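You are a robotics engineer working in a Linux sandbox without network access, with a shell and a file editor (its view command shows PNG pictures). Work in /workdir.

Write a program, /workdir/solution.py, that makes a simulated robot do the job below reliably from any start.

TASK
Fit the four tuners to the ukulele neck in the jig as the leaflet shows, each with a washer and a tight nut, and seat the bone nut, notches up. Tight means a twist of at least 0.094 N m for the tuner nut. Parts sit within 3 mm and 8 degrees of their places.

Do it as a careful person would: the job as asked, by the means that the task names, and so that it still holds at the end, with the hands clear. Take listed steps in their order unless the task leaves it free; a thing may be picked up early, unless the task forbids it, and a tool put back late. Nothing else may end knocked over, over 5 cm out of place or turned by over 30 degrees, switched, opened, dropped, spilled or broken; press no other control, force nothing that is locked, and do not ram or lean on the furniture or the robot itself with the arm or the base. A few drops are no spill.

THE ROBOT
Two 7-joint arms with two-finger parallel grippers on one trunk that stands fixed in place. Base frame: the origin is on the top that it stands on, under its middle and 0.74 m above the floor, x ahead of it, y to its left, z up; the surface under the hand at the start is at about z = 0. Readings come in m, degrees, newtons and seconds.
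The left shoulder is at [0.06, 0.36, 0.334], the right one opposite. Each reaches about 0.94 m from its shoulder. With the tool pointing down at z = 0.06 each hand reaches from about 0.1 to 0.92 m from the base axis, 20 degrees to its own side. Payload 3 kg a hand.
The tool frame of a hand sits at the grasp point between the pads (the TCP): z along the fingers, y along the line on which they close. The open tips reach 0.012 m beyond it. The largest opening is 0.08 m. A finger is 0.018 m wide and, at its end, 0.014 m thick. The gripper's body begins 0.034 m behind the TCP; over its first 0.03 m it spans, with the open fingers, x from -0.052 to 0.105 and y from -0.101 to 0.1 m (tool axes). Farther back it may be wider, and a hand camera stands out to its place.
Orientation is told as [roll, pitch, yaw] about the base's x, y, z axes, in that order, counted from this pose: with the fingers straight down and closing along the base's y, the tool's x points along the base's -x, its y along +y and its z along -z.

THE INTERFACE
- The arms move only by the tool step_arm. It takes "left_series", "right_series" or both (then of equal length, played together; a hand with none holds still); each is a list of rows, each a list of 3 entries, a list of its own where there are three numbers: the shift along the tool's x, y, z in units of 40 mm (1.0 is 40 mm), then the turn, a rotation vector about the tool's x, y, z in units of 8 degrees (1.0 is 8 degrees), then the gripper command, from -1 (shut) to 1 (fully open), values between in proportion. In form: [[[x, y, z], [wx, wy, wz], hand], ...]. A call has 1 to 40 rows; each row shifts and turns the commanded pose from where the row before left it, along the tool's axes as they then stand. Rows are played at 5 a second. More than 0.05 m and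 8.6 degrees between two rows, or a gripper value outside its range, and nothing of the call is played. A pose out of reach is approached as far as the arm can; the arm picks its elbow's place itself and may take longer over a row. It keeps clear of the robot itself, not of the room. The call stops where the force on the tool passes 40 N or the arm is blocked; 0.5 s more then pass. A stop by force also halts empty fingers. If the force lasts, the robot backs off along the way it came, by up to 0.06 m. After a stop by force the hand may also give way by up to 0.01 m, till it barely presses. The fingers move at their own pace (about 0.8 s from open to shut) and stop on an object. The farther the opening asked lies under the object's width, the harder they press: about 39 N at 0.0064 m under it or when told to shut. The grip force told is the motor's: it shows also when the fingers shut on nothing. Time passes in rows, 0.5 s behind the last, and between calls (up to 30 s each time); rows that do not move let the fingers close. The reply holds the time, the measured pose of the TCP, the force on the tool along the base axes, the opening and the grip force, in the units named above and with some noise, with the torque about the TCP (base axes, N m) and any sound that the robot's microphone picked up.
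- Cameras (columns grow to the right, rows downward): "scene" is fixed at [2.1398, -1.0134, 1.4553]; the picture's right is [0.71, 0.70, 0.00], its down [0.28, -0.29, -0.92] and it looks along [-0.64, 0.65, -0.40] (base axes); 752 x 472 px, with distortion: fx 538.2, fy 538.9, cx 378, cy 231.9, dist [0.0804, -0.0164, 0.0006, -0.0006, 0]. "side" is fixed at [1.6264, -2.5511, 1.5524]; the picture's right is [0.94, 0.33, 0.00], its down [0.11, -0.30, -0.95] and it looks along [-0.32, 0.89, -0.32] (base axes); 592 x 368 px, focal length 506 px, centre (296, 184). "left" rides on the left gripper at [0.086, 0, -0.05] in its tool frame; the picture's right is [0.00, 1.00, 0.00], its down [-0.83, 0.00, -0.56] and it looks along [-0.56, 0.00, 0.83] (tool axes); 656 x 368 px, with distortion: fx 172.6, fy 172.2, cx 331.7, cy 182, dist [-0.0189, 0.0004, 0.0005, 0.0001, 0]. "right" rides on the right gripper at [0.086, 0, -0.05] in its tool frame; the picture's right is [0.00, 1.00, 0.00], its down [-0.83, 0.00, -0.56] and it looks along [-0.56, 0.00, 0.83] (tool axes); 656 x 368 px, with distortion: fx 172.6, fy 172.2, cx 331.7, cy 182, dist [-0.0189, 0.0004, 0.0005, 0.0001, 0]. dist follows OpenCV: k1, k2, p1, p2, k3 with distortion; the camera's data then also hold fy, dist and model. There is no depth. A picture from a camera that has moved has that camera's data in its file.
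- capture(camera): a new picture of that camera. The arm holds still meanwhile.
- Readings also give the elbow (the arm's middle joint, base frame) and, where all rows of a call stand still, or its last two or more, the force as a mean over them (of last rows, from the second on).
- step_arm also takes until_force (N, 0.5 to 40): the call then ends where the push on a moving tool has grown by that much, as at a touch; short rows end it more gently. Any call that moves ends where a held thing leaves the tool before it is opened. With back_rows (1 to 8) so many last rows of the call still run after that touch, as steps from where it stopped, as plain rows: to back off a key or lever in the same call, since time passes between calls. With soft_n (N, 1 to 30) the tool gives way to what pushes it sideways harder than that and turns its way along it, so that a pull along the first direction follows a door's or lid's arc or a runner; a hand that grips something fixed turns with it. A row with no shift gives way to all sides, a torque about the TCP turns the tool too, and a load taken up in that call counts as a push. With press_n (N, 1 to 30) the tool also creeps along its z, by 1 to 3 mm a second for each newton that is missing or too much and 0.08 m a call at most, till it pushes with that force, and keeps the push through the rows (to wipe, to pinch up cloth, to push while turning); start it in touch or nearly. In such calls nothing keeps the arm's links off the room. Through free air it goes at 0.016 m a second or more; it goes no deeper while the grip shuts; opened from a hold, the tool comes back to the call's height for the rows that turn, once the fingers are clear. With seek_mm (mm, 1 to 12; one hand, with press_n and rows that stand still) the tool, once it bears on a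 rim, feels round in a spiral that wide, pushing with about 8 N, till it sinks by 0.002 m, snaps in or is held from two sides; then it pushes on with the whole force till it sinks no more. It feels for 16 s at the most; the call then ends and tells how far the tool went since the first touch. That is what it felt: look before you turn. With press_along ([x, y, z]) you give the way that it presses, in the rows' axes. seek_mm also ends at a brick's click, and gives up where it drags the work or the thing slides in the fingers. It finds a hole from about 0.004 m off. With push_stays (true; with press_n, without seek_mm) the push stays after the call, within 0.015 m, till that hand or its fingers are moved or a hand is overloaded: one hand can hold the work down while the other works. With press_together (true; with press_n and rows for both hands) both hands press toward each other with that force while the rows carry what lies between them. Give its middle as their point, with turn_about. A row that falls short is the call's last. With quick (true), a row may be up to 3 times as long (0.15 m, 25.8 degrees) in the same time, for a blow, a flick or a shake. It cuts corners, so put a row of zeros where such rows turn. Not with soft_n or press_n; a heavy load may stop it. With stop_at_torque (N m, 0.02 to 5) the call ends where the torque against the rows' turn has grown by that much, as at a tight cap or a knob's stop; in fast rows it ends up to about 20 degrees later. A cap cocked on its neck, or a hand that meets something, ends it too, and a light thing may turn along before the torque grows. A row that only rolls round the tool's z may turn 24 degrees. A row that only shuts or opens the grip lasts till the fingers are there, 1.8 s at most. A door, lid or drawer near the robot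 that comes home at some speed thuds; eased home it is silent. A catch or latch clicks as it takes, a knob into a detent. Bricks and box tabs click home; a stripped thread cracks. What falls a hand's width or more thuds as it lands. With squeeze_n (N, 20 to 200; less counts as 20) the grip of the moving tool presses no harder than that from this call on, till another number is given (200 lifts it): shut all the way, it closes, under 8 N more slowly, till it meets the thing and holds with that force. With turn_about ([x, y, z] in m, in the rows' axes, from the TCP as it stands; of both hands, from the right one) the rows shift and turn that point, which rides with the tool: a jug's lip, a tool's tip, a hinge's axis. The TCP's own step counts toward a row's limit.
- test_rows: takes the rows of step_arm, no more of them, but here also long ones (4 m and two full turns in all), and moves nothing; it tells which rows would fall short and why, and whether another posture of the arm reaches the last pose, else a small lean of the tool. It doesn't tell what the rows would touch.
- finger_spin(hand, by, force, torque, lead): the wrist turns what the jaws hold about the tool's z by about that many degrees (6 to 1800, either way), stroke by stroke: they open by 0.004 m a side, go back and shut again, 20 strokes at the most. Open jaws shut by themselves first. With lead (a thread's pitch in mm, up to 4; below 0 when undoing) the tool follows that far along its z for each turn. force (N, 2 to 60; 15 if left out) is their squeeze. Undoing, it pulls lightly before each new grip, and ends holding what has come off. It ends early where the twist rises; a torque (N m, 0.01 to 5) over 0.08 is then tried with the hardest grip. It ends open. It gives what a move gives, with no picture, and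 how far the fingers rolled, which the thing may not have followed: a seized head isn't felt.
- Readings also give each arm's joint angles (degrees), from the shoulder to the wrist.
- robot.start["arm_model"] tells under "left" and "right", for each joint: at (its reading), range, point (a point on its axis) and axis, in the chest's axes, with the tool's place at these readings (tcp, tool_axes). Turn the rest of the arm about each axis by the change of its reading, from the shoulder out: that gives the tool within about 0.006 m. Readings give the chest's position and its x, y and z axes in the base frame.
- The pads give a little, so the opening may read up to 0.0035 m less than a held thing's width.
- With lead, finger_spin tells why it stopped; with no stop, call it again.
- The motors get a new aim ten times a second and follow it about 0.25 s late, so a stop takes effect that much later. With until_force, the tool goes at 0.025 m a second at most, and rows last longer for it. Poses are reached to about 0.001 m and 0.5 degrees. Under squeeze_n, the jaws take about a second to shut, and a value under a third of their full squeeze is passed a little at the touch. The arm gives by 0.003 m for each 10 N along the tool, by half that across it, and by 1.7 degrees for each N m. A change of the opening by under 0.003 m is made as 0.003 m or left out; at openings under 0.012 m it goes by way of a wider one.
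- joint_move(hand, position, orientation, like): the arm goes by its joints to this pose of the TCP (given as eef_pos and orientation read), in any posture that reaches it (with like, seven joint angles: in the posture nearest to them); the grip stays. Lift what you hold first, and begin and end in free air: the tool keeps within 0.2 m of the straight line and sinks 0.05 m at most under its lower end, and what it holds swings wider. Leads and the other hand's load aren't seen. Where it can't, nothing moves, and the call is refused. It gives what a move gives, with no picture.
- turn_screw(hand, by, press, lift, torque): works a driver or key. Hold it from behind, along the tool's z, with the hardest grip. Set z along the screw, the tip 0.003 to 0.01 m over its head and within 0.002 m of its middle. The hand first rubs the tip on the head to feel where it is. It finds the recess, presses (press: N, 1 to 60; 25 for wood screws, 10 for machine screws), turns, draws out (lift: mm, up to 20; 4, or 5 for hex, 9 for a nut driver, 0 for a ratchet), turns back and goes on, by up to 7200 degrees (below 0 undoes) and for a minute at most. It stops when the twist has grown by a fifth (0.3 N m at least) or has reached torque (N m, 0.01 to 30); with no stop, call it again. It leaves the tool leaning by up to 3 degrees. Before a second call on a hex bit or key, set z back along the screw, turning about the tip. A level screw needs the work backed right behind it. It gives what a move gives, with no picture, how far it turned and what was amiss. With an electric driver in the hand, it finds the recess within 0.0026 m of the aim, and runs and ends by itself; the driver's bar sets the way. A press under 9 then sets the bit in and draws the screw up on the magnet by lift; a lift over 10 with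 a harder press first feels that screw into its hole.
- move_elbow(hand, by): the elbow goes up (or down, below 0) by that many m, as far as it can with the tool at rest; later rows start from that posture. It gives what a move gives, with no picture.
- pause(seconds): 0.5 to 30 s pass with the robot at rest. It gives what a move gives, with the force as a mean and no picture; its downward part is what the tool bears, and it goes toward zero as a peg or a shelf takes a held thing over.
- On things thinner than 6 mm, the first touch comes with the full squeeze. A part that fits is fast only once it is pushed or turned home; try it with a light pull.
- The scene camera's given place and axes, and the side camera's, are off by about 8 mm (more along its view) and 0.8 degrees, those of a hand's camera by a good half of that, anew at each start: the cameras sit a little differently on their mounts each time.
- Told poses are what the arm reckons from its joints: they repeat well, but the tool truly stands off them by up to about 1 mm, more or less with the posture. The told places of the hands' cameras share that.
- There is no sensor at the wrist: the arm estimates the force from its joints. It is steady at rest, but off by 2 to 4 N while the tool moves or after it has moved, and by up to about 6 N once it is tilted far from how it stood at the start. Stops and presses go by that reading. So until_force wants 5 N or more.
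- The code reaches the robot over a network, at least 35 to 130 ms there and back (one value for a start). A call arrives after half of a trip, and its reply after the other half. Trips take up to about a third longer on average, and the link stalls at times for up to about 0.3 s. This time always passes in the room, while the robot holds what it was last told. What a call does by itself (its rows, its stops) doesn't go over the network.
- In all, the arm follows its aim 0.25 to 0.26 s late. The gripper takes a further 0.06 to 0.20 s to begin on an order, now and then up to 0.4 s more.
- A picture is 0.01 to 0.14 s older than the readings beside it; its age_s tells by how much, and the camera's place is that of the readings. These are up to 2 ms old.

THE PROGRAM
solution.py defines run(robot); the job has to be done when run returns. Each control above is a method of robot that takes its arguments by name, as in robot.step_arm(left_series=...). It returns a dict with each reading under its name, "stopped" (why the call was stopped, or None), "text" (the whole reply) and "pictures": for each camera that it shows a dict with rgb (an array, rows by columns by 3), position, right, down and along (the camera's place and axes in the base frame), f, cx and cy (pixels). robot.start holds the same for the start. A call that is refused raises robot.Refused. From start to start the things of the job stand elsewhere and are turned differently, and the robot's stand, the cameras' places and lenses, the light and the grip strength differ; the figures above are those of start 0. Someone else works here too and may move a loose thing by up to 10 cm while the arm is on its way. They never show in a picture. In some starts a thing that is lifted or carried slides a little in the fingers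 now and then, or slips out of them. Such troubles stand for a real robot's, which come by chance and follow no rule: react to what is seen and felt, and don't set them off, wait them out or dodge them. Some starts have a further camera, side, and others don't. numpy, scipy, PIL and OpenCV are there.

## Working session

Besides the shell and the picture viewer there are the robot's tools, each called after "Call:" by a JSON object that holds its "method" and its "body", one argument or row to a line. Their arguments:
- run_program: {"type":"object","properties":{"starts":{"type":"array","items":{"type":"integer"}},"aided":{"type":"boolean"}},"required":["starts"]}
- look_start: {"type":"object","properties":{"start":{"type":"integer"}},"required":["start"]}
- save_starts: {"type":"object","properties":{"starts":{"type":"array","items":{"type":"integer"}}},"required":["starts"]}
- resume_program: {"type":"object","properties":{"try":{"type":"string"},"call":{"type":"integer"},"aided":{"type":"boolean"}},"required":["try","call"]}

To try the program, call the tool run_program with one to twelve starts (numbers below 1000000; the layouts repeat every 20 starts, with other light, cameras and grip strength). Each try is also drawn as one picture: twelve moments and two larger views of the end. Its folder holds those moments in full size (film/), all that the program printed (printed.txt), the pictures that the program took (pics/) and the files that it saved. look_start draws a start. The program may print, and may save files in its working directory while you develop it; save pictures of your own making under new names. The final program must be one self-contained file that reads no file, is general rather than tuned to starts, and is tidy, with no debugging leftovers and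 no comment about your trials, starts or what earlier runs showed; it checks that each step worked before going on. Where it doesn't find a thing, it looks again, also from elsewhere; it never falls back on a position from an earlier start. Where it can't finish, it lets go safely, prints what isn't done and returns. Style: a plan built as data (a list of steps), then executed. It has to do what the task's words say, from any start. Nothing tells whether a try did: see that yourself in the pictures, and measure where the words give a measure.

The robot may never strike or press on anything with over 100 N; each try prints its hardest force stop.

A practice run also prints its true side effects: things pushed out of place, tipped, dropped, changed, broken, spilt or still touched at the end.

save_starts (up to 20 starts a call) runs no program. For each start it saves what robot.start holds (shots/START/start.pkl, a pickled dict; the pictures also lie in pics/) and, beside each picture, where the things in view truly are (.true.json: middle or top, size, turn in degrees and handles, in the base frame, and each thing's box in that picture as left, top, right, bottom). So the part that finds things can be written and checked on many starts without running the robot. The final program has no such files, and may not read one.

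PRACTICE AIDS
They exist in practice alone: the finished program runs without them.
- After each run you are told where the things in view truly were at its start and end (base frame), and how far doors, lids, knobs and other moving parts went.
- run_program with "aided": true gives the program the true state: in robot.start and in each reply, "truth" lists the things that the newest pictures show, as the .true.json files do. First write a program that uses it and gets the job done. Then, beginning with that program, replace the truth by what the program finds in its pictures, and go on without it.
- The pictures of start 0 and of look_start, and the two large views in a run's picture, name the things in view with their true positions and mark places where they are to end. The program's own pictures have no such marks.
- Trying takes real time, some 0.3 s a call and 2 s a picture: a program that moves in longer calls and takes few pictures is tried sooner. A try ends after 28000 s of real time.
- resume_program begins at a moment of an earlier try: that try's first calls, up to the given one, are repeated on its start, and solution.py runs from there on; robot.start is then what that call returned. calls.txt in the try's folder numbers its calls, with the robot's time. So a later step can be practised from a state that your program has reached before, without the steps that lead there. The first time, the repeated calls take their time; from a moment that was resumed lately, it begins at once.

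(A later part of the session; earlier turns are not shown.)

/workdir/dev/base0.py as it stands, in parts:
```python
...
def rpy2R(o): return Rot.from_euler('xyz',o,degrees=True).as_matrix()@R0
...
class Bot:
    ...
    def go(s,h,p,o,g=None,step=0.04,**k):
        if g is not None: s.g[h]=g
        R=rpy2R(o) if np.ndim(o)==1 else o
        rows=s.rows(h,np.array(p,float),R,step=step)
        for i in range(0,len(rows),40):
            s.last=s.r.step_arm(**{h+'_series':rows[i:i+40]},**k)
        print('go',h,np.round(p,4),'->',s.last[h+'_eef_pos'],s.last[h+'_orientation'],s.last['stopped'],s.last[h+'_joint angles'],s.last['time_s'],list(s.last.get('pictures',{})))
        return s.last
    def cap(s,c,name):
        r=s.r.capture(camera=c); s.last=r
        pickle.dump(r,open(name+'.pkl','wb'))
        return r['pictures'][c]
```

Call:
{"method": "run_program", "body": {
  "starts": [0],
  "aided": true
}}

```text
start 0: the program crashed; ended at 7 s after 5 calls; force stops 0; side effects: none; picture: runs/002_start0/film.png
truly, at the start (base frame, m): ukulele tuner middle [0.54, -0.286, 0.032], turned -97.0 degrees; ukulele tuner middle [0.374, -0.408, 0.027], turned 167.0 degrees; ukulele tuner middle [0.327, -0.306, 0.032], turned 10.0 degrees; ukulele tuner middle [0.532, -0.384, 0.032], turned -155.0 degrees; ukulele neck middle [0.54, -0.038, 0.038], turned 90.0 degrees; brass tuner washer middle [0.375, 0.218, 0.019], turned 90.0 degrees; brass tuner washer middle [0.375, 0.264, 0.019], turned 90.0 degrees; white bone nut middle [0.462, 0.306, 0.015], turned 114.0 degrees; tuner nut middle [0.39, 0.262, 0.013], turned -144.0 degrees; tuner nut middle [0.449, 0.212, 0.013], turned 171.0 degrees; tuner nut middle [0.587, 0.224, 0.013], turned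 150.0 degrees; tuner nut middle [0.574, 0.317, 0.013], turned 43.0 degrees; ukulele board middle [0.445, -0.04, 0.024], turned 90.0 degrees; maple neck jig middle [0.375, -0.04, 0.033], turned 90.0 degrees
truly, at the end (base frame, m): ukulele tuner middle [0.54, -0.286, 0.032], turned -97.0 degrees; ukulele tuner middle [0.374, -0.408, 0.027], turned 167.0 degrees; ukulele tuner middle [0.327, -0.306, 0.032], turned 10.0 degrees; ukulele tuner middle [0.532, -0.384, 0.032], turned -155.0 degrees; ukulele neck middle [0.54, -0.038, 0.038], turned 90.0 degrees; brass tuner washer middle [0.375, 0.218, 0.019], turned 90.0 degrees; brass tuner washer middle [0.375, 0.264, 0.019], turned 90.0 degrees; brass tuner washer middle [0.329, 0.218, 0.019], turned 90.0 degrees; white bone nut middle [0.462, 0.306, 0.015], turned 114.0 degrees; tuner nut middle [0.39, 0.262, 0.013], turned -144.0 degrees; tuner nut middle [0.449, 0.212, 0.013], turned 171.0 degrees; tuner nut middle [0.587, 0.224, 0.013], turned 150.0 degrees; tuner nut middle [0.574, 0.317, 0.013], turned 43.0 degrees; maple neck jig middle [0.375, -0.04, 0.033], turned 90.0 degrees; ukulele board middle [0.445, -0.04, 0.024], turned 90.0 degrees; ukulele leaflet middle [0.166, -0.052, 0.133], turned 88.0 degrees
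name': 'tuner nut', 'centre': [0.574, 0.317, 0.013], 'size': [0.013, 0.015, 0.006], 'yaw': 43.0, 'tilt': 0, 'foot_top_z': [0.01, 0.016]}, {'name': 'ukulele board', 'centre': [0.445, -0.04, 0.024], 'size': [0.72, 0.32, 0.048], 'yaw': 90.0, 'tilt': 0, 'foot_top_z': [0.0, 0.048]}, {'name': 'maple neck jig', 'centre': [0.375, -0.04, 0.033], 'size': [0.42, 0.12, 0.046], 'yaw': 90.0, 'tilt': 0, 'foot_top_z': [0.01, 0.056]}]
go left [0.5  0.45 0.35] -> [0.5, 0.4511, 0.3498] [-0.2, -0.1, -0.1] None [-2.8, -18.0, -8.4, 135.1, -2.7, 62.6, -9.6] 1.4 []
time_s: 1.4
left_eef_pos: [0.5, 0.4511, 0.3498]
left_orientation: [-0.2, -0.1, -0.1]
left_contact_force: [0.1, -1.6, 1.0]
left_ft_torque: [0.16, -0.1, -0.12]
left_width: 0.08
left_finger_force: 0.1
left_joint angles: [-2.8, -18.0, -8.4, 135.1, -2.7, 62.6, -9.6]
left_elbow: [0.04, 0.3709, 0.66]
right_eef_pos: [0.5455, -0.2108, 0.2835]
right_orientation: [0.0, 0.0, 0.0]
right_contact_force: [0.5, 0.2, -0.3]
right_ft_torque: [-0.04, 0.05, -0.01]
right_width: 0.08
right_finger_force: 0.1
right_joint angles: [11.4, -3.5, 5.7, 130.3, 0.4, 53.2, 16.8]
right_elbow: [0.1199, -0.3399, 0.6539]
left joints allow a turn about the tool's z of: [240.0, -130.0]
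chest position: [-0.0001, -0.0, 0.334]
chest axes: [[1.0, 0.0001, 0.0], [-0.0001, 1.0, 0.0], [0.0, 0.0, 1.0]]
go right [ 0.45 -0.15  0.3 ] -> [0.4495, -0.1499, 0.3009] [0.3, -0.1, -90.1] None [9.3, -16.9, 18.5, 141.0, 6.2, 55.0, 113.6] 4.4 []
go right [ 0.45 -0.15  0.3 ] -> [0.4502, -0.1497, 0.2986] [-0.1, -0.3, -134.1] None [-56.4, -63.6, 69.6, 135.6, 57.4, 84.5, 119.0] 6.5 []
go right [ 0.36 -0.19  0.25] -> [0.45, -0.1497, 0.299] [-0.1, -0.2, -134.1] None [-56.3, -63.5, 69.6, 135.6, 57.3, 84.4, 118.9] 7.3 []
Traceback (most recent call last):
  File "solution.py", line 39, in run
    b.go('right',[0.36,y,0.25],[0,20,-178])
    ~~~~^^^^^^^^^^^^^^^^^^^^^^^^^^^^^^^^^^^
  File "solution.py", line 22, in go
    rows=s.rows(h,np.array(p,float),R,step=step)
  File "solution.py", line 11, in rows
    if p0 is None: p0,Rs=s.pose(h)
                         ~~~~~~^^^
  File "solution.py", line 9, in pose
    def pose(s,h): return np.array(s.last[h+'_eef_pos']),rpy2R(s.last[h+'_orientation'])
                                   ~~~~~~^^^^^^^^^^^^^^
KeyError: 'right_eef_pos'
```

```bash
cd /workdir; ls -R runs | head -40; cat runs/002_start0/calls.txt; python3 -c "
import pickle
d=pickle.load(open('runs/002_start0/leaf_-0.19.pkl','rb'))
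print({k:v for k,v in d.items() if k!='pictures'})
"
```

```text
runs:
002_start0

runs/002_start0:
calls.txt
film
film.png
leaf_-0.19.pkl
pics
printed.txt
solution.py

runs/002_start0/film:
00_0s.png
01_0s.png
02_0s.png
03_6s.png
04_6s.png
05_6s.png
06_6s.png
07_6s.png
08_6s.png
09_7s.png
10_7s.png
11_7s.png

runs/002_start0/pics:
000_left.json
000_left.png
000_right.json
000_right.png
000_scene.json
000_scene.png
000_side.json
000_side.png
006_right.json
006_right.png
1 1.4 s step_arm
2 4.4 s step_arm
3 6.5 s step_arm
4 7.3 s step_arm
5 7.4 s capture
{'stopped': None, 'text': 'taken', 'taken': '', 'truth': [{'name': 'ukulele tuner', 'centre': [0.54, -0.286, 0.032], 'size': [0.024, 0.046, 0.043], 'yaw': -97.0, 'tilt': 0, 'foot_top_z': [0.01, 0.053]}, {'name': 'ukulele tuner', 'centre': [0.374, -0.408, 0.027], 'size': [0.024, 0.046, 0.043], 'yaw': 167.0, 'tilt': 15, 'foot_top_z': [0.0, 0.054]}, {'name': 'ukulele tuner', 'centre': [0.327, -0.306, 0.032], 'size': [0.024, 0.046, 0.043], 'yaw': 10.0, 'tilt': 0, 'foot_top_z': [0.01, 0.053]}, {'name': 'ukulele tuner', 'centre': [0.532, -0.384, 0.032], 'size': [0.024, 0.046, 0.043], 'yaw': -155.0, 'tilt': 0, 'foot_top_z': [0.01, 0.053]}, {'name': 'ukulele neck', 'centre': [0.54, -0.038, 0.038], 'size': [0.417, 0.066, 0.057], 'yaw': 90.0, 'tilt': 0, 'foot_top_z': [0.01, 0.067]}, {'name': 'brass tuner washer', 'centre': [0.375, 0.218, 0.019], 'size': [0.017, 0.017, 0.002], 'yaw': 90.0, 'tilt': 0, 'foot_top_z': [0.018, 0.02]}, {'name': 'brass tuner washer', 'centre': [0.375, 0.264, 0.019], 'size': [0.017, 0.017, 0.002], 'yaw': 90.0, 'tilt': 0, 'foot_top_z': [0.018, 0.02]}, {'name': 'brass tuner washer', 'centre': [0.329, 0.218, 0.019], 'size': [0.017, 0.017, 0.002], 'yaw': 90.0, 'tilt': 0, 'foot_top_z': [0.018, 0.02]}, {'name': 'white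 bone nut', 'centre': [0.462, 0.306, 0.015], 'size': [0.005, 0.036, 0.01], 'yaw': 114.0, 'tilt': 0, 'foot_top_z': [0.01, 0.02]}, {'name': 'tuner nut', 'centre': [0.39, 0.262, 0.013], 'size': [0.013, 0.015, 0.006], 'yaw': -144.0, 'tilt': 0, 'foot_top_z': [0.01, 0.016]}, {'name': 'tuner nut', 'centre': [0.449, 0.212, 0.013], 'size': [0.013, 0.015, 0.006], 'yaw': 171.0, 'tilt': 0, 'foot_top_z': [0.01, 0.016]}, {'name': 'tuner nut', 'centre': [0.587, 0.224, 0.013], 'size': [0.013, 0.015, 0.006], 'yaw': 150.0, 'tilt': 0, 'foot_top_z': [0.01, 0.016]}, {'name': 'tuner nut', 'centre': [0.574, 0.317, 0.013], 'size': [0.013, 0.015, 0.006], 'yaw': 43.0, 'tilt': 0, 'foot_top_z': [0.01, 0.016]}, {'name': 'maple neck jig', 'centre': [0.375, -0.04, 0.033], 'size': [0.42, 0.12, 0.046], 'yaw': 90.0, 'tilt': 0, 'foot_top_z': [0.01, 0.056]}, {'name': 'ukulele board', 'centre': [0.445, -0.04, 0.024], 'size': [0.72, 0.32, 0.048], 'yaw': 90.0, 'tilt': 0, 'foot_top_z': [0.0, 0.048]}, {'name': 'ukulele leaflet', 'centre': [0.166, -0.052, 0.133], 'size': [0.42, 0.193, 0.265], 'yaw': 88.0, 'tilt': 0, 'foot_top_z': [0.0, 0.265]}]}
```

```bash
cd /workdir; sed -i 's/r=s.r.capture(camera=c); s.last=r/r=s.r.capture(camera=c); r["state"]={k:v for k,v in s.last.items() if k!="pictures"}/' dev/base0.py
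cat dev/base0.py > solution.py; cat >> solution.py <<'E'
def run(robot):
    b=Bot(robot)
    b.go('left',[0.5,0.45,0.35],[0,0,0])
    b.go('right',[0.45,-0.15,0.30],[0,0,90])
    b.go('right',[0.45,-0.15,0.30],[0,0,178])
    for z in (0.22,0.12):
      for y in (-0.2,-0.1,0.0,0.1):
        b.go('right',[0.29+(0.22-z)*0.3,y,z+0.02],[0,-15,178])
        b.cap('right',f'leaf_{z}_{y}')
    b.cap('scene','sc')
E
```

```text
(no output)
```

```bash
cd /workdir; python3 -c "
exec(open('dev/base0.py').read())
for o in ([0,-15,178],[0,15,178]):
    R=rpy2R(o); print(o,'z',R[:,2].round(2),'cam',(R@[.086,0,-.05]).round(3),'along',(R@[-.56,0,.83]).round(2))
"
```

```text
[0, -15, 178] z [-0.26  0.01 -0.97] cam [ 0.096 -0.003  0.026] along [-0.76  0.03 -0.66]
[0, 15, 178] z [ 0.26 -0.01 -0.97] cam [ 0.07  -0.002  0.071] along [-0.33  0.01 -0.95]
```

```bash
cd /workdir; cat dev/base0.py > solution.py; cat >> solution.py <<'E'
def run(robot):
    b=Bot(robot)
    b.go('left',[0.5,0.45,0.35],[0,0,0])
    b.go('right',[0.45,-0.15,0.30],[0,0,90])
    b.go('right',[0.45,-0.15,0.30],[0,0,178])
    b.go('right',[0.33,-0.05,0.26],[0,-20,178])
    b.cap('right','leaf_all')
    for x,z,ys in ((0.235,0.245,(-0.21,-0.105,0.0,0.105)),(0.275,0.13,(0.105,0,-0.105,-0.21))):
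      for y in ys:
        b.go('right',[x,y,z],[0,-15,178])
        b.cap('right',f'leaf_{z}_{y}')
    b.cap('scene','sc')
E
```

```text
(no output)
```

Call:
{"method": "run_program", "body": {
  "starts": [0]
}}

```text
start 0: the program ran to its end; ended at 20 s after 22 calls; force stops 0; side effects: none; picture: runs/003_start0/film.png
truly, at the start (base frame, m): ukulele tuner middle [0.54, -0.286, 0.032], turned -97.0 degrees; ukulele tuner middle [0.374, -0.408, 0.027], turned 167.0 degrees; ukulele tuner middle [0.327, -0.306, 0.032], turned 10.0 degrees; ukulele tuner middle [0.532, -0.384, 0.032], turned -155.0 degrees; ukulele neck middle [0.54, -0.038, 0.038], turned 90.0 degrees; brass tuner washer middle [0.375, 0.218, 0.019], turned 90.0 degrees; brass tuner washer middle [0.375, 0.264, 0.019], turned 90.0 degrees; white bone nut middle [0.462, 0.306, 0.015], turned 114.0 degrees; tuner nut middle [0.39, 0.262, 0.013], turned -144.0 degrees; tuner nut middle [0.449, 0.212, 0.013], turned 171.0 degrees; tuner nut middle [0.587, 0.224, 0.013], turned 150.0 degrees; tuner nut middle [0.574, 0.317, 0.013], turned 43.0 degrees; ukulele board middle [0.445, -0.04, 0.024], turned 90.0 degrees; maple neck jig middle [0.375, -0.04, 0.033], turned 90.0 degrees
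truly, at the end (base frame, m): ukulele tuner middle [0.54, -0.286, 0.032], turned -97.0 degrees; ukulele tuner middle [0.374, -0.408, 0.027], turned 167.0 degrees; ukulele tuner middle [0.327, -0.306, 0.032], turned 10.0 degrees; ukulele tuner middle [0.532, -0.384, 0.032], turned -155.0 degrees; ukulele neck middle [0.54, -0.038, 0.038], turned 90.0 degrees; brass tuner washer middle [0.375, 0.218, 0.019], turned 90.0 degrees; brass tuner washer middle [0.375, 0.264, 0.019], turned 90.0 degrees; white bone nut middle [0.462, 0.306, 0.015], turned 114.0 degrees; tuner nut middle [0.39, 0.262, 0.013], turned -144.0 degrees; tuner nut middle [0.449, 0.212, 0.013], turned 171.0 degrees; tuner nut middle [0.587, 0.224, 0.013], turned 150.0 degrees; tuner nut middle [0.574, 0.317, 0.013], turned 43.0 degrees; ukulele leaflet middle [0.166, -0.052, 0.133], turned 88.0 degrees; maple neck jig middle [0.375, -0.04, 0.033], turned 90.0 degrees; ukulele board middle [0.445, -0.04, 0.024], turned 90.0 degrees
go left [0.5  0.45 0.35] -> [0.5, 0.4511, 0.3498] [-0.2, -0.1, -0.1] None [-2.8, -18.0, -8.4, 135.1, -2.7, 62.6, -9.6] 1.4 []
go right [ 0.45 -0.15  0.3 ] -> [0.4494, -0.1502, 0.3001] [-0.1, 0.1, 90.4] None [23.2, -16.0, 5.1, 141.1, 1.5, 54.8, -63.2] 4.4 []
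go right [ 0.45 -0.15  0.3 ] -> [0.4507, -0.1502, 0.3008] [-0.1, 0.2, 178.0] None [33.6, -15.9, -5.2, 140.9, -1.8, 54.7, -148.4] 7.2 []
go right [ 0.33 -0.05  0.26] -> [0.3299, -0.0489, 0.26] [0.0, -20.3, 177.4] None [42.5, -9.8, 0.7, 139.4, 15.9, 65.8, -142.7] 8.8 []
go right [ 0.235 -0.21   0.245] -> [0.236, -0.2098, 0.2449] [-0.3, -15.0, 178.2] None [36.4, -47.9, -2.9, 171.4, 7.5, 68.6, -146.9] 10.5 []
go right [ 0.235 -0.105  0.245] -> [0.2346, -0.1052, 0.2444] [0.4, -15.1, 178.0] None [45.7, -30.6, 4.3, 160.9, 15.6, 60.5, -138.0] 11.9 []
go right [0.235 0.    0.245] -> [0.2355, 0.0009, 0.2453] [0.4, -15.1, 178.1] None [49.7, -14.2, 9.6, 146.7, 18.4, 56.5, -130.7] 13.2 []
go right [0.235 0.105 0.245] -> [0.235, 0.1045, 0.2456] [-0.4, -14.9, 178.0] None [51.7, 0.6, 13.6, 130.8, 16.8, 55.3, -123.0] 14.7 []
go right [0.275 0.105 0.13 ] -> [0.2756, 0.1045, 0.1299] [0.2, -14.8, 177.9] None [49.6, 16.3, 12.6, 129.9, 14.7, 41.9, -127.7] 16.2 []
go right [0.275 0.    0.13 ] -> [0.2749, 0.0001, 0.13] [-0.4, -15.1, 178.1] None [43.7, 4.3, 12.4, 147.0, 19.7, 38.3, -138.5] 17.5 []
go right [ 0.275 -0.105  0.13 ] -> [0.2751, -0.105, 0.1299] [0.0, -15.0, 178.1] None [38.8, -7.2, 8.4, 161.0, 20.3, 37.8, -148.5] 18.8 []
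go right [ 0.275 -0.21   0.13 ] -> [0.2736, -0.2097, 0.1304] [0.0, -15.0, 178.1] None [31.1, -18.5, 1.1, 172.3, 13.8, 39.4, -157.7] 20.1 []
```

```bash
cd /workdir; cat > dev/vis.py <<'E'
import numpy as np, cv2, pickle
def project(p,P):
    P=np.asarray(P,float); d=P-p['position']
    z=d@p['along']; x=d@p['right']/z; y=d@p['down']/z
    k=p.get('dist',np.zeros(5)); r2=x*x+y*y
    rad=1+k[0]*r2+k[1]*r2*r2+k[4]*r2**3
    xd=x*rad+2*k[2]*x*y+k[3]*(r2+2*x*x); yd=y*rad+k[2]*(r2+2*y*y)+2*k[3]*x*y
    return np.stack([p['cx']+p['f']*xd,p['cy']+p.get('fy',p['f'])*yd],-1)
def warp(p,o,u,v,nu,nv,res):
    a,b=np.meshgrid(np.arange(nu),np.arange(nv))
    P=np.array(o)+a[...,None]*res*np.array(u)+b[...,None]*res*np.array(v)
    uv=project(p,P).astype(np.float32)
    return cv2.remap(p['rgb'],uv[...,0],uv[...,1],cv2.INTER_CUBIC)
def load(f,c=None):
    d=pickle.load(open(f,'rb'))['pictures']
    return d[c] if c else list(d.values())[0]
def save(f,im): cv2.imwrite(f,im[:,:,::-1] if im.ndim==3 else im)
def up(im,k): return cv2.resize(im,None,fx=k,fy=k,interpolation=cv2.INTER_CUBIC)
E
python3 -c "
from dev.vis import *
p=load('runs/003_start0/leaf_all.pkl')
save('v/a.png',up(p['rgb'][::-1,::-1],2.4))
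ims=[load(f'runs/003_start0/leaf_0.245_{y}.pkl')['rgb'][::-1,::-1][110:330,215:435] for y in (-0.21,-0.105,0.0,0.105)]
save('v/b.png',up(np.vstack([np.hstack(ims[:2]),np.hstack(ims[2:])]),3.4))
ims=[load(f'runs/003_start0/leaf_0.13_{y}.pkl')['rgb'][::-1,::-1][110:330,215:435] for y in (-0.21,-0.105,0,0.105)]
save('v/c.png',up(np.vstack([np.hstack(ims[:2]),np.hstack(ims[2:])]),3.4))
"
```

```text
(no output)
```

View /workdir/v/a.png

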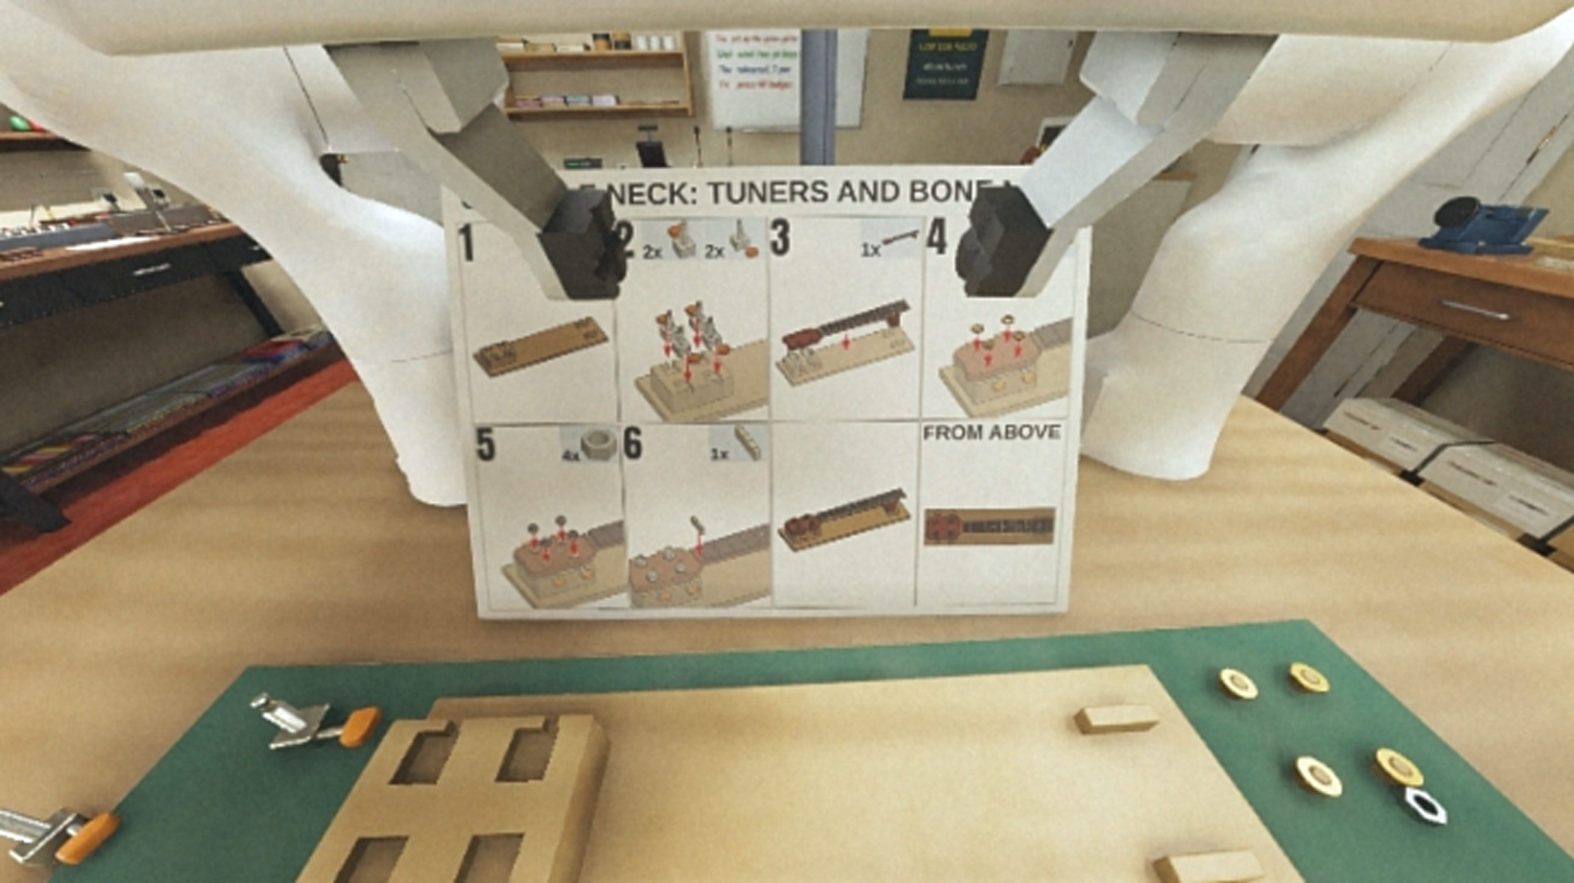

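View /workdir/v/b.png

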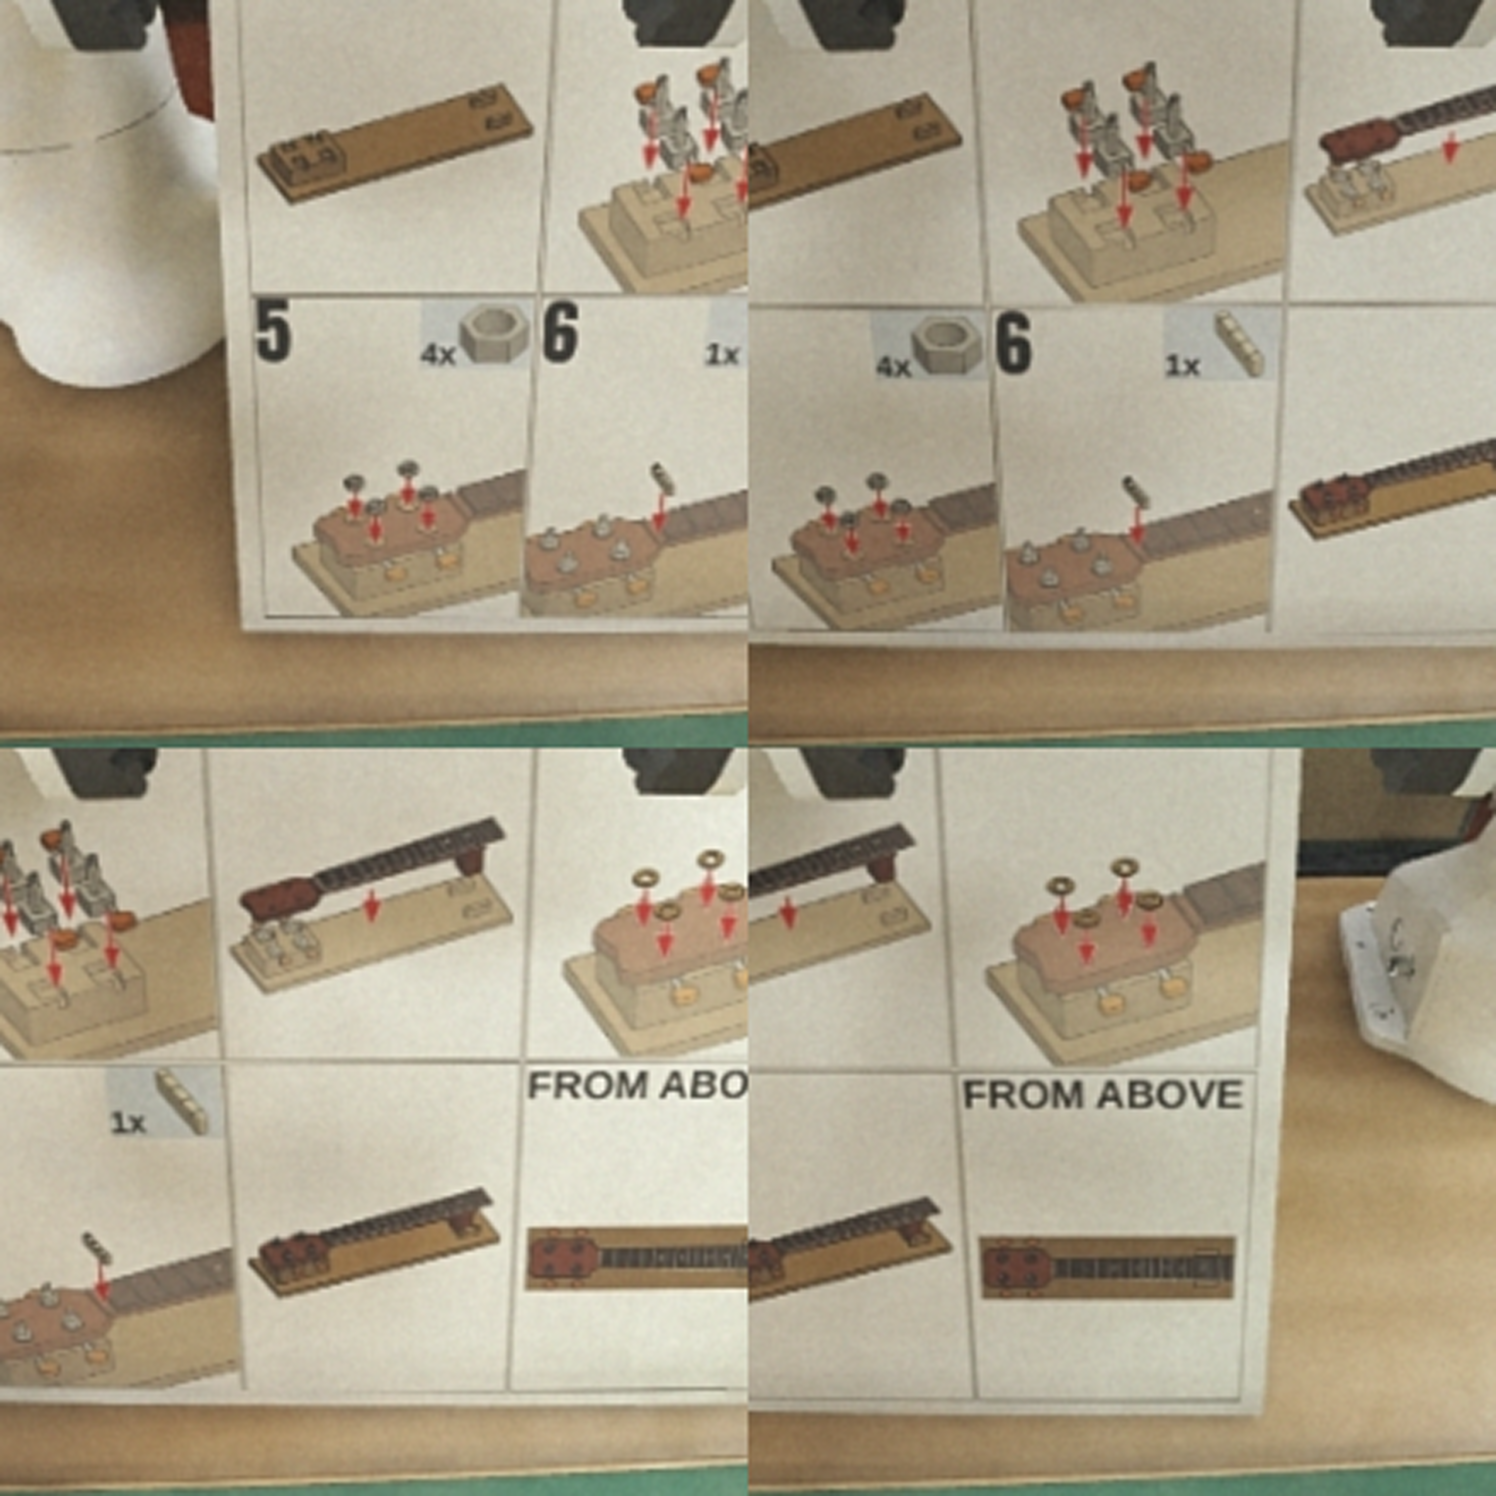

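View /workdir/v/c.png

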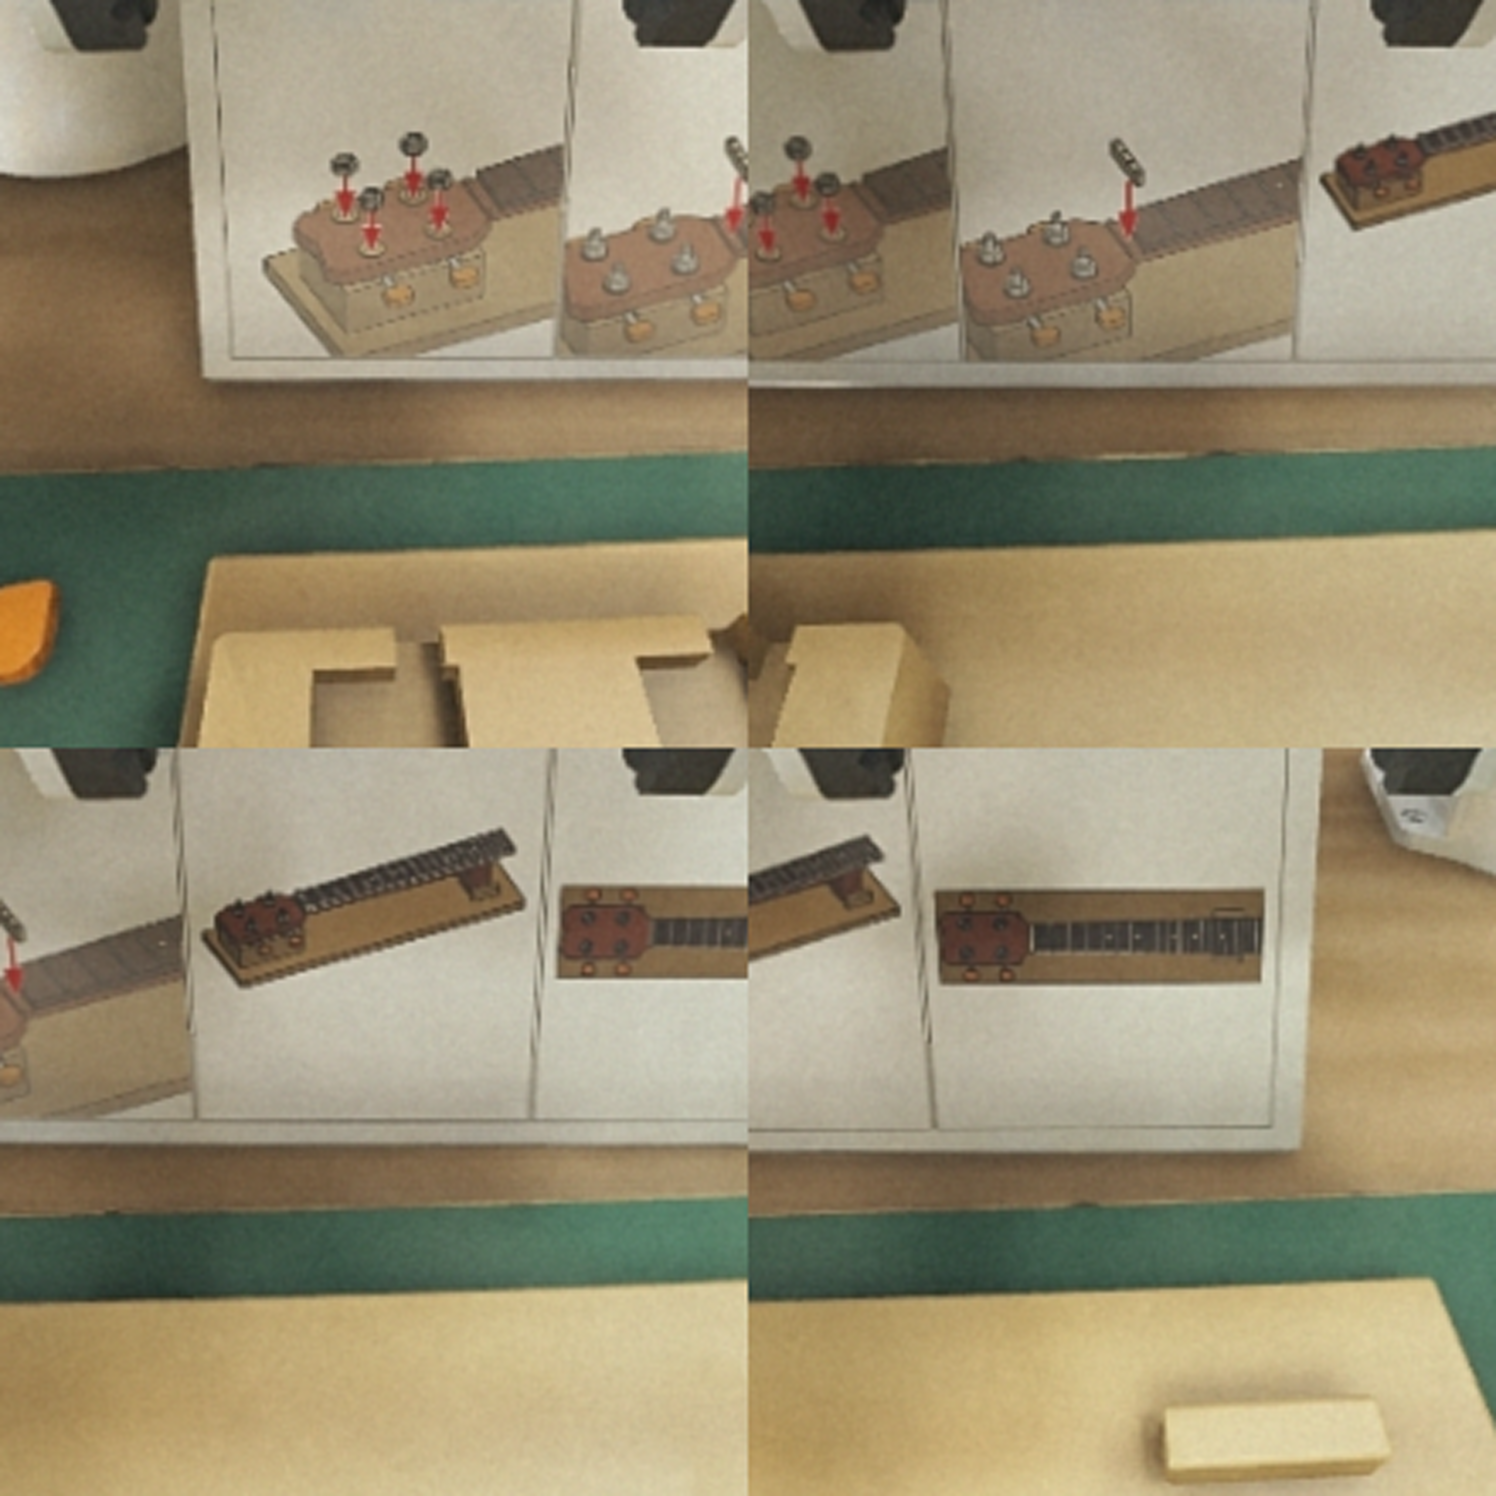

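```bash
cd /workdir
python3 -c "
import importlib
for m in ['torch','sklearn','numba','matplotlib','skimage','mujoco','trimesh','cv2','scipy','numpy','PIL']:
    try: print(m, importlib.import_module(m).__version__)
    except Exception as e: print(m,'no')
"; which gcc g++ cc
cat dev/base0.py > solution.py; cat >> solution.py <<'E'
def view(b,h,name,T,yaw,dz,back=0.03,pitch=0):
    R=rpy2R([0,0,yaw])@Rot.from_euler('y',pitch,degrees=True).as_matrix()
    f=np.array([np.cos(np.radians(yaw)),np.sin(np.radians(yaw)),0])
    cam=np.array(T)-f*back+[0,0,dz]
    p=cam-R@[.086,0,-.05]
    b.go(h,p,R); b.cap(h,name)
def run(robot):
    b=Bot(robot)
    b.go('left',[0.5,0.45,0.35],[0,0,0])
    for yaw in (0,45,90,135,180):
        view(b,'right',f'jig_{yaw}',[0.375,-0.19,0.056],yaw,0.085)
    view(b,'right',f'jigh_180',[0.4,-0.19,0.056],180,0.17,0.05)
    view(b,'right',f'jigh_90',[0.4,-0.19,0.056],90,0.17,0.05)
    view(b,'right',f'jigh_0',[0.4,-0.19,0.056],0,0.17,0.05)
    view(b,'right',f'jigh_-90',[0.4,-0.19,0.056],-90,0.17,0.05)
    view(b,'right',f'jig_-90',[0.375,-0.19,0.056],-90,0.085)
    view(b,'right',f'head_-90',[0.54,-0.19,0.06],-90,0.09)
    view(b,'right',f'head_0',[0.54,-0.19,0.06],0,0.09)
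    view(b,'right',f'head_90',[0.54,-0.17,0.06],90,0.09)
    view(b,'right',f'head_180',[0.54,-0.17,0.06],180,0.09)
    for yaw in (205,160,115,70,25,-20,-65,-110):
        view(b,'right',f'tun_{yaw}',[0.532,-0.384,0.03],yaw,0.095,0.05)
    b.go('right',[0.5,-0.4,0.3],[0,0,0])
    view(b,'left','wash_0',[0.352,0.241,0.02],0,0.09)
    view(b,'left','wash_-90',[0.352,0.241,0.02],-90,0.09)
    view(b,'left','nut_-90',[0.449,0.232,0.02],-90,0.11)
    view(b,'left','bone_-66',[0.462,0.306,0.02],-66,0.08)
    view(b,'left','bone_24',[0.462,0.306,0.02],24,0.07,0.05)
    view(b,'left','bone_24b',[0.462,0.306,0.02],24,0.06,0.0)
    b.go('left',[0.5,0.25,0.2],[0,0,0])
    view(b,'left','heel_0',[0.54,0.13,0.06],0,0.09,0.07)
    view(b,'left','heel_-90',[0.54,0.13,0.06],-90,0.09,0.1)
    view(b,'left','jigend_-90',[0.375,0.13,0.06],-90,0.09,0.03)
    view(b,'left','jigend_0',[0.375,0.13,0.06],0,0.09,0.03)
E
```

```text
torch no
sklearn no
numba no
matplotlib no
skimage no
mujoco 3.10.0
trimesh no
cv2 4.12.0
scipy 1.16.1
numpy 2.3.5
PIL 12.3.0which: no gcc in (/usr/local/sbin:/usr/local/bin:/usr/sbin:/usr/bin:/sbin:/bin)
which: no g++ in (/usr/local/sbin:/usr/local/bin:/usr/sbin:/usr/bin:/sbin:/bin)
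which: no cc in (/usr/local/sbin:/usr/local/bin:/usr/sbin:/usr/bin:/sbin:/bin)
```

Call:
{"method": "run_program", "body": {
  "starts": [0]
}}

```text
start 0: the program ran to its end; ended at 78 s after 67 calls; force stops 0; side effects: none; picture: runs/004_start0/film.png
truly, at the start (base frame, m): ukulele tuner middle [0.54, -0.286, 0.032], turned -97.0 degrees; ukulele tuner middle [0.374, -0.408, 0.027], turned 167.0 degrees; ukulele tuner middle [0.327, -0.306, 0.032], turned 10.0 degrees; ukulele tuner middle [0.532, -0.384, 0.032], turned -155.0 degrees; ukulele neck middle [0.54, -0.038, 0.038], turned 90.0 degrees; brass tuner washer middle [0.375, 0.218, 0.019], turned 90.0 degrees; brass tuner washer middle [0.375, 0.264, 0.019], turned 90.0 degrees; white bone nut middle [0.462, 0.306, 0.015], turned 114.0 degrees; tuner nut middle [0.39, 0.262, 0.013], turned -144.0 degrees; tuner nut middle [0.449, 0.212, 0.013], turned 171.0 degrees; tuner nut middle [0.587, 0.224, 0.013], turned 150.0 degrees; tuner nut middle [0.574, 0.317, 0.013], turned 43.0 degrees; ukulele board middle [0.445, -0.04, 0.024], turned 90.0 degrees; maple neck jig middle [0.375, -0.04, 0.033], turned 90.0 degrees
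truly, at the end (base frame, m): ukulele tuner middle [0.54, -0.286, 0.032], turned -97.0 degrees; ukulele tuner middle [0.374, -0.408, 0.027], turned 167.0 degrees; ukulele tuner middle [0.327, -0.306, 0.032], turned 10.0 degrees; ukulele tuner middle [0.532, -0.384, 0.032], turned -155.0 degrees; ukulele neck middle [0.54, -0.038, 0.038], turned 90.0 degrees; brass tuner washer middle [0.375, 0.218, 0.019], turned 90.0 degrees; brass tuner washer middle [0.375, 0.264, 0.019], turned 90.0 degrees; brass tuner washer middle [0.329, 0.218, 0.019], turned 90.0 degrees; brass tuner washer middle [0.329, 0.264, 0.019], turned 90.0 degrees; white bone nut middle [0.462, 0.306, 0.015], turned 114.0 degrees; tuner nut middle [0.39, 0.262, 0.013], turned -144.0 degrees; tuner nut middle [0.449, 0.212, 0.013], turned 171.0 degrees; tuner nut middle [0.587, 0.224, 0.013], turned 150.0 degrees; tuner nut middle [0.574, 0.317, 0.013], turned 43.0 degrees; ukulele board middle [0.445, -0.04, 0.024], turned 90.0 degrees; maple neck jig middle [0.375, -0.04, 0.033], turned 90.0 degrees
truly, parts that move: brown carton left bottom flap turns from 90 (shut) to 0 (open) degrees: -1.1 at the start, -1.1 to -1.1 on the way, -1.1 at the end; brown carton right bottom flap turns from 90 (shut) to 0 (open) degrees: 1 at the start, 1 to 1 on the way, 1 at the end
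075] [0.3, 0.2, 159.6] None [-75.7, 38.2, 65.3, 143.1, -65.2, 38.6, -116.3] 38.2 []
go right [ 0.5168 -0.3514  0.075 ] -> [0.5174, -0.3518, 0.0748] [-0.1, -0.1, 115.1] None [-66.1, 34.6, 59.6, 140.4, -58.1, 35.1, -73.9] 40.1 []
go right [ 0.5443 -0.3502  0.075 ] -> [0.5441, -0.3497, 0.075] [0.2, 0.0, 69.8] None [-57.0, 32.4, 52.6, 136.2, -50.4, 33.5, -33.7] 42.1 []
go right [ 0.5646 -0.3688  0.075 ] -> [0.5644, -0.3691, 0.0751] [-0.5, 0.0, 25.0] None [-49.4, 29.8, 44.2, 133.4, -42.8, 31.3, 4.0] 44.0 []
go right [ 0.5658 -0.3963  0.075 ] -> [0.5657, -0.3954, 0.0755] [0.2, 0.2, -19.7] None [-45.0, 26.8, 37.2, 133.7, -34.0, 28.9, 39.5] 45.9 []
go right [ 0.5472 -0.4166  0.075 ] -> [0.5473, -0.4172, 0.0747] [0.0, 0.0, -65.1] None [-37.6, 21.9, 27.6, 137.8, -24.5, 24.6, 75.9] 47.8 []
go right [ 0.5197 -0.4178  0.075 ] -> [0.5201, -0.4178, 0.0748] [0.2, 0.1, -109.9] None [-28.3, 17.2, 18.5, 143.6, -15.3, 20.5, 113.8] 49.7 []
go right [ 0.5 -0.4  0.3] -> [0.5003, -0.3995, 0.2997] [-0.1, 0.1, 0.3] None [-29.9, -17.4, 24.0, 140.9, 8.4, 55.5, -11.9] 53.2 []
go left [0.408 0.241 0.06 ] -> [0.4072, 0.2401, 0.0604] [0.1, 0.1, 0.0] None [11.8, 9.6, 5.8, 160.7, -6.2, 9.9, 23.6] 55.8 []
go left [0.352 0.185 0.06 ] -> [0.3524, 0.1856, 0.0601] [0.0, 0.0, -90.2] None [1.2, 8.2, 23.5, 164.6, -22.7, 8.5, -43.2] 59.0 []
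go left [0.449 0.176 0.08 ] -> [0.449, 0.176, 0.0799] [-0.2, 0.0, -90.1] None [-3.7, 13.4, 25.6, 149.6, -17.4, 19.3, -52.3] 60.4 []
go left [0.4848 0.2548 0.05  ] -> [0.4848, 0.2548, 0.0497] [0.0, -0.1, -65.6] None [-4.3, 18.9, 14.6, 147.4, -18.2, 14.8, -38.5] 61.9 []
go left [0.4949 0.3206 0.04  ] -> [0.4945, 0.3215, 0.0408] [-0.2, -0.1, 24.0] None [8.6, 19.6, -2.6, 147.8, 4.6, 12.4, 25.5] 65.1 []
go left [0.5406 0.341  0.03  ] -> [0.5409, 0.3401, 0.0295] [0.3, 0.2, 23.8] None [6.3, 25.5, -3.1, 138.7, 4.2, 16.2, 23.2] 66.2 []
go left [0.5  0.25 0.2 ] -> [0.4989, 0.25, 0.2001] [0.1, -0.3, -0.2] None [12.4, -4.2, 1.7, 145.6, -0.1, 38.3, 14.0] 67.9 []
go left [0.556 0.13  0.1  ] -> [0.5567, 0.1296, 0.1002] [0.0, -0.1, 0.5] None [19.6, 21.9, 5.1, 127.8, -3.8, 30.3, 28.1] 69.5 []
go left [0.54  0.144 0.1  ] -> [0.5402, 0.1444, 0.1007] [0.0, -0.2, -90.3] None [1.4, 20.8, 21.5, 131.8, -15.0, 29.5, -55.6] 72.7 []
go left [0.375 0.074 0.1  ] -> [0.3746, 0.074, 0.1003] [0.1, 0.2, -89.9] None [11.2, 8.7, 28.9, 151.3, -12.1, 21.5, -38.8] 74.4 []
go left [0.431 0.13  0.1  ] -> [0.4319, 0.1299, 0.0995] [-0.1, 0.6, 0.0] None [17.0, 9.4, 13.7, 149.0, -4.9, 22.4, 35.1] 77.5 []
```

```bash
cd /workdir; python3 -c "
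from dev.vis import *
D='runs/004_start0/'
ims=[load(D+n+'.pkl')['rgb'][::-1,::-1] for n in ('jig_0','jig_90','jig_180','jigh_90','head_90','head_0','heel_0','heel_-90')]
save('v/a.png',up(np.vstack([np.hstack(ims[i:i+2]) for i in (0,2,4,6)]),1.2))
ims=[]
for y in (205,160,115,70,25,-20,-65,-110):
    p=load(D+f'tun_{y}.pkl'); u,v=project(p,[0.532,-0.384,0.03]).astype(int)
    ims.append(up(p['rgb'][v-64:v+64,u-64:u+64][::-1,::-1],3))
save('v/b.png',np.vstack([np.hstack(ims[:4]),np.hstack(ims[4:])]))
"
```

```text
(no output)
```

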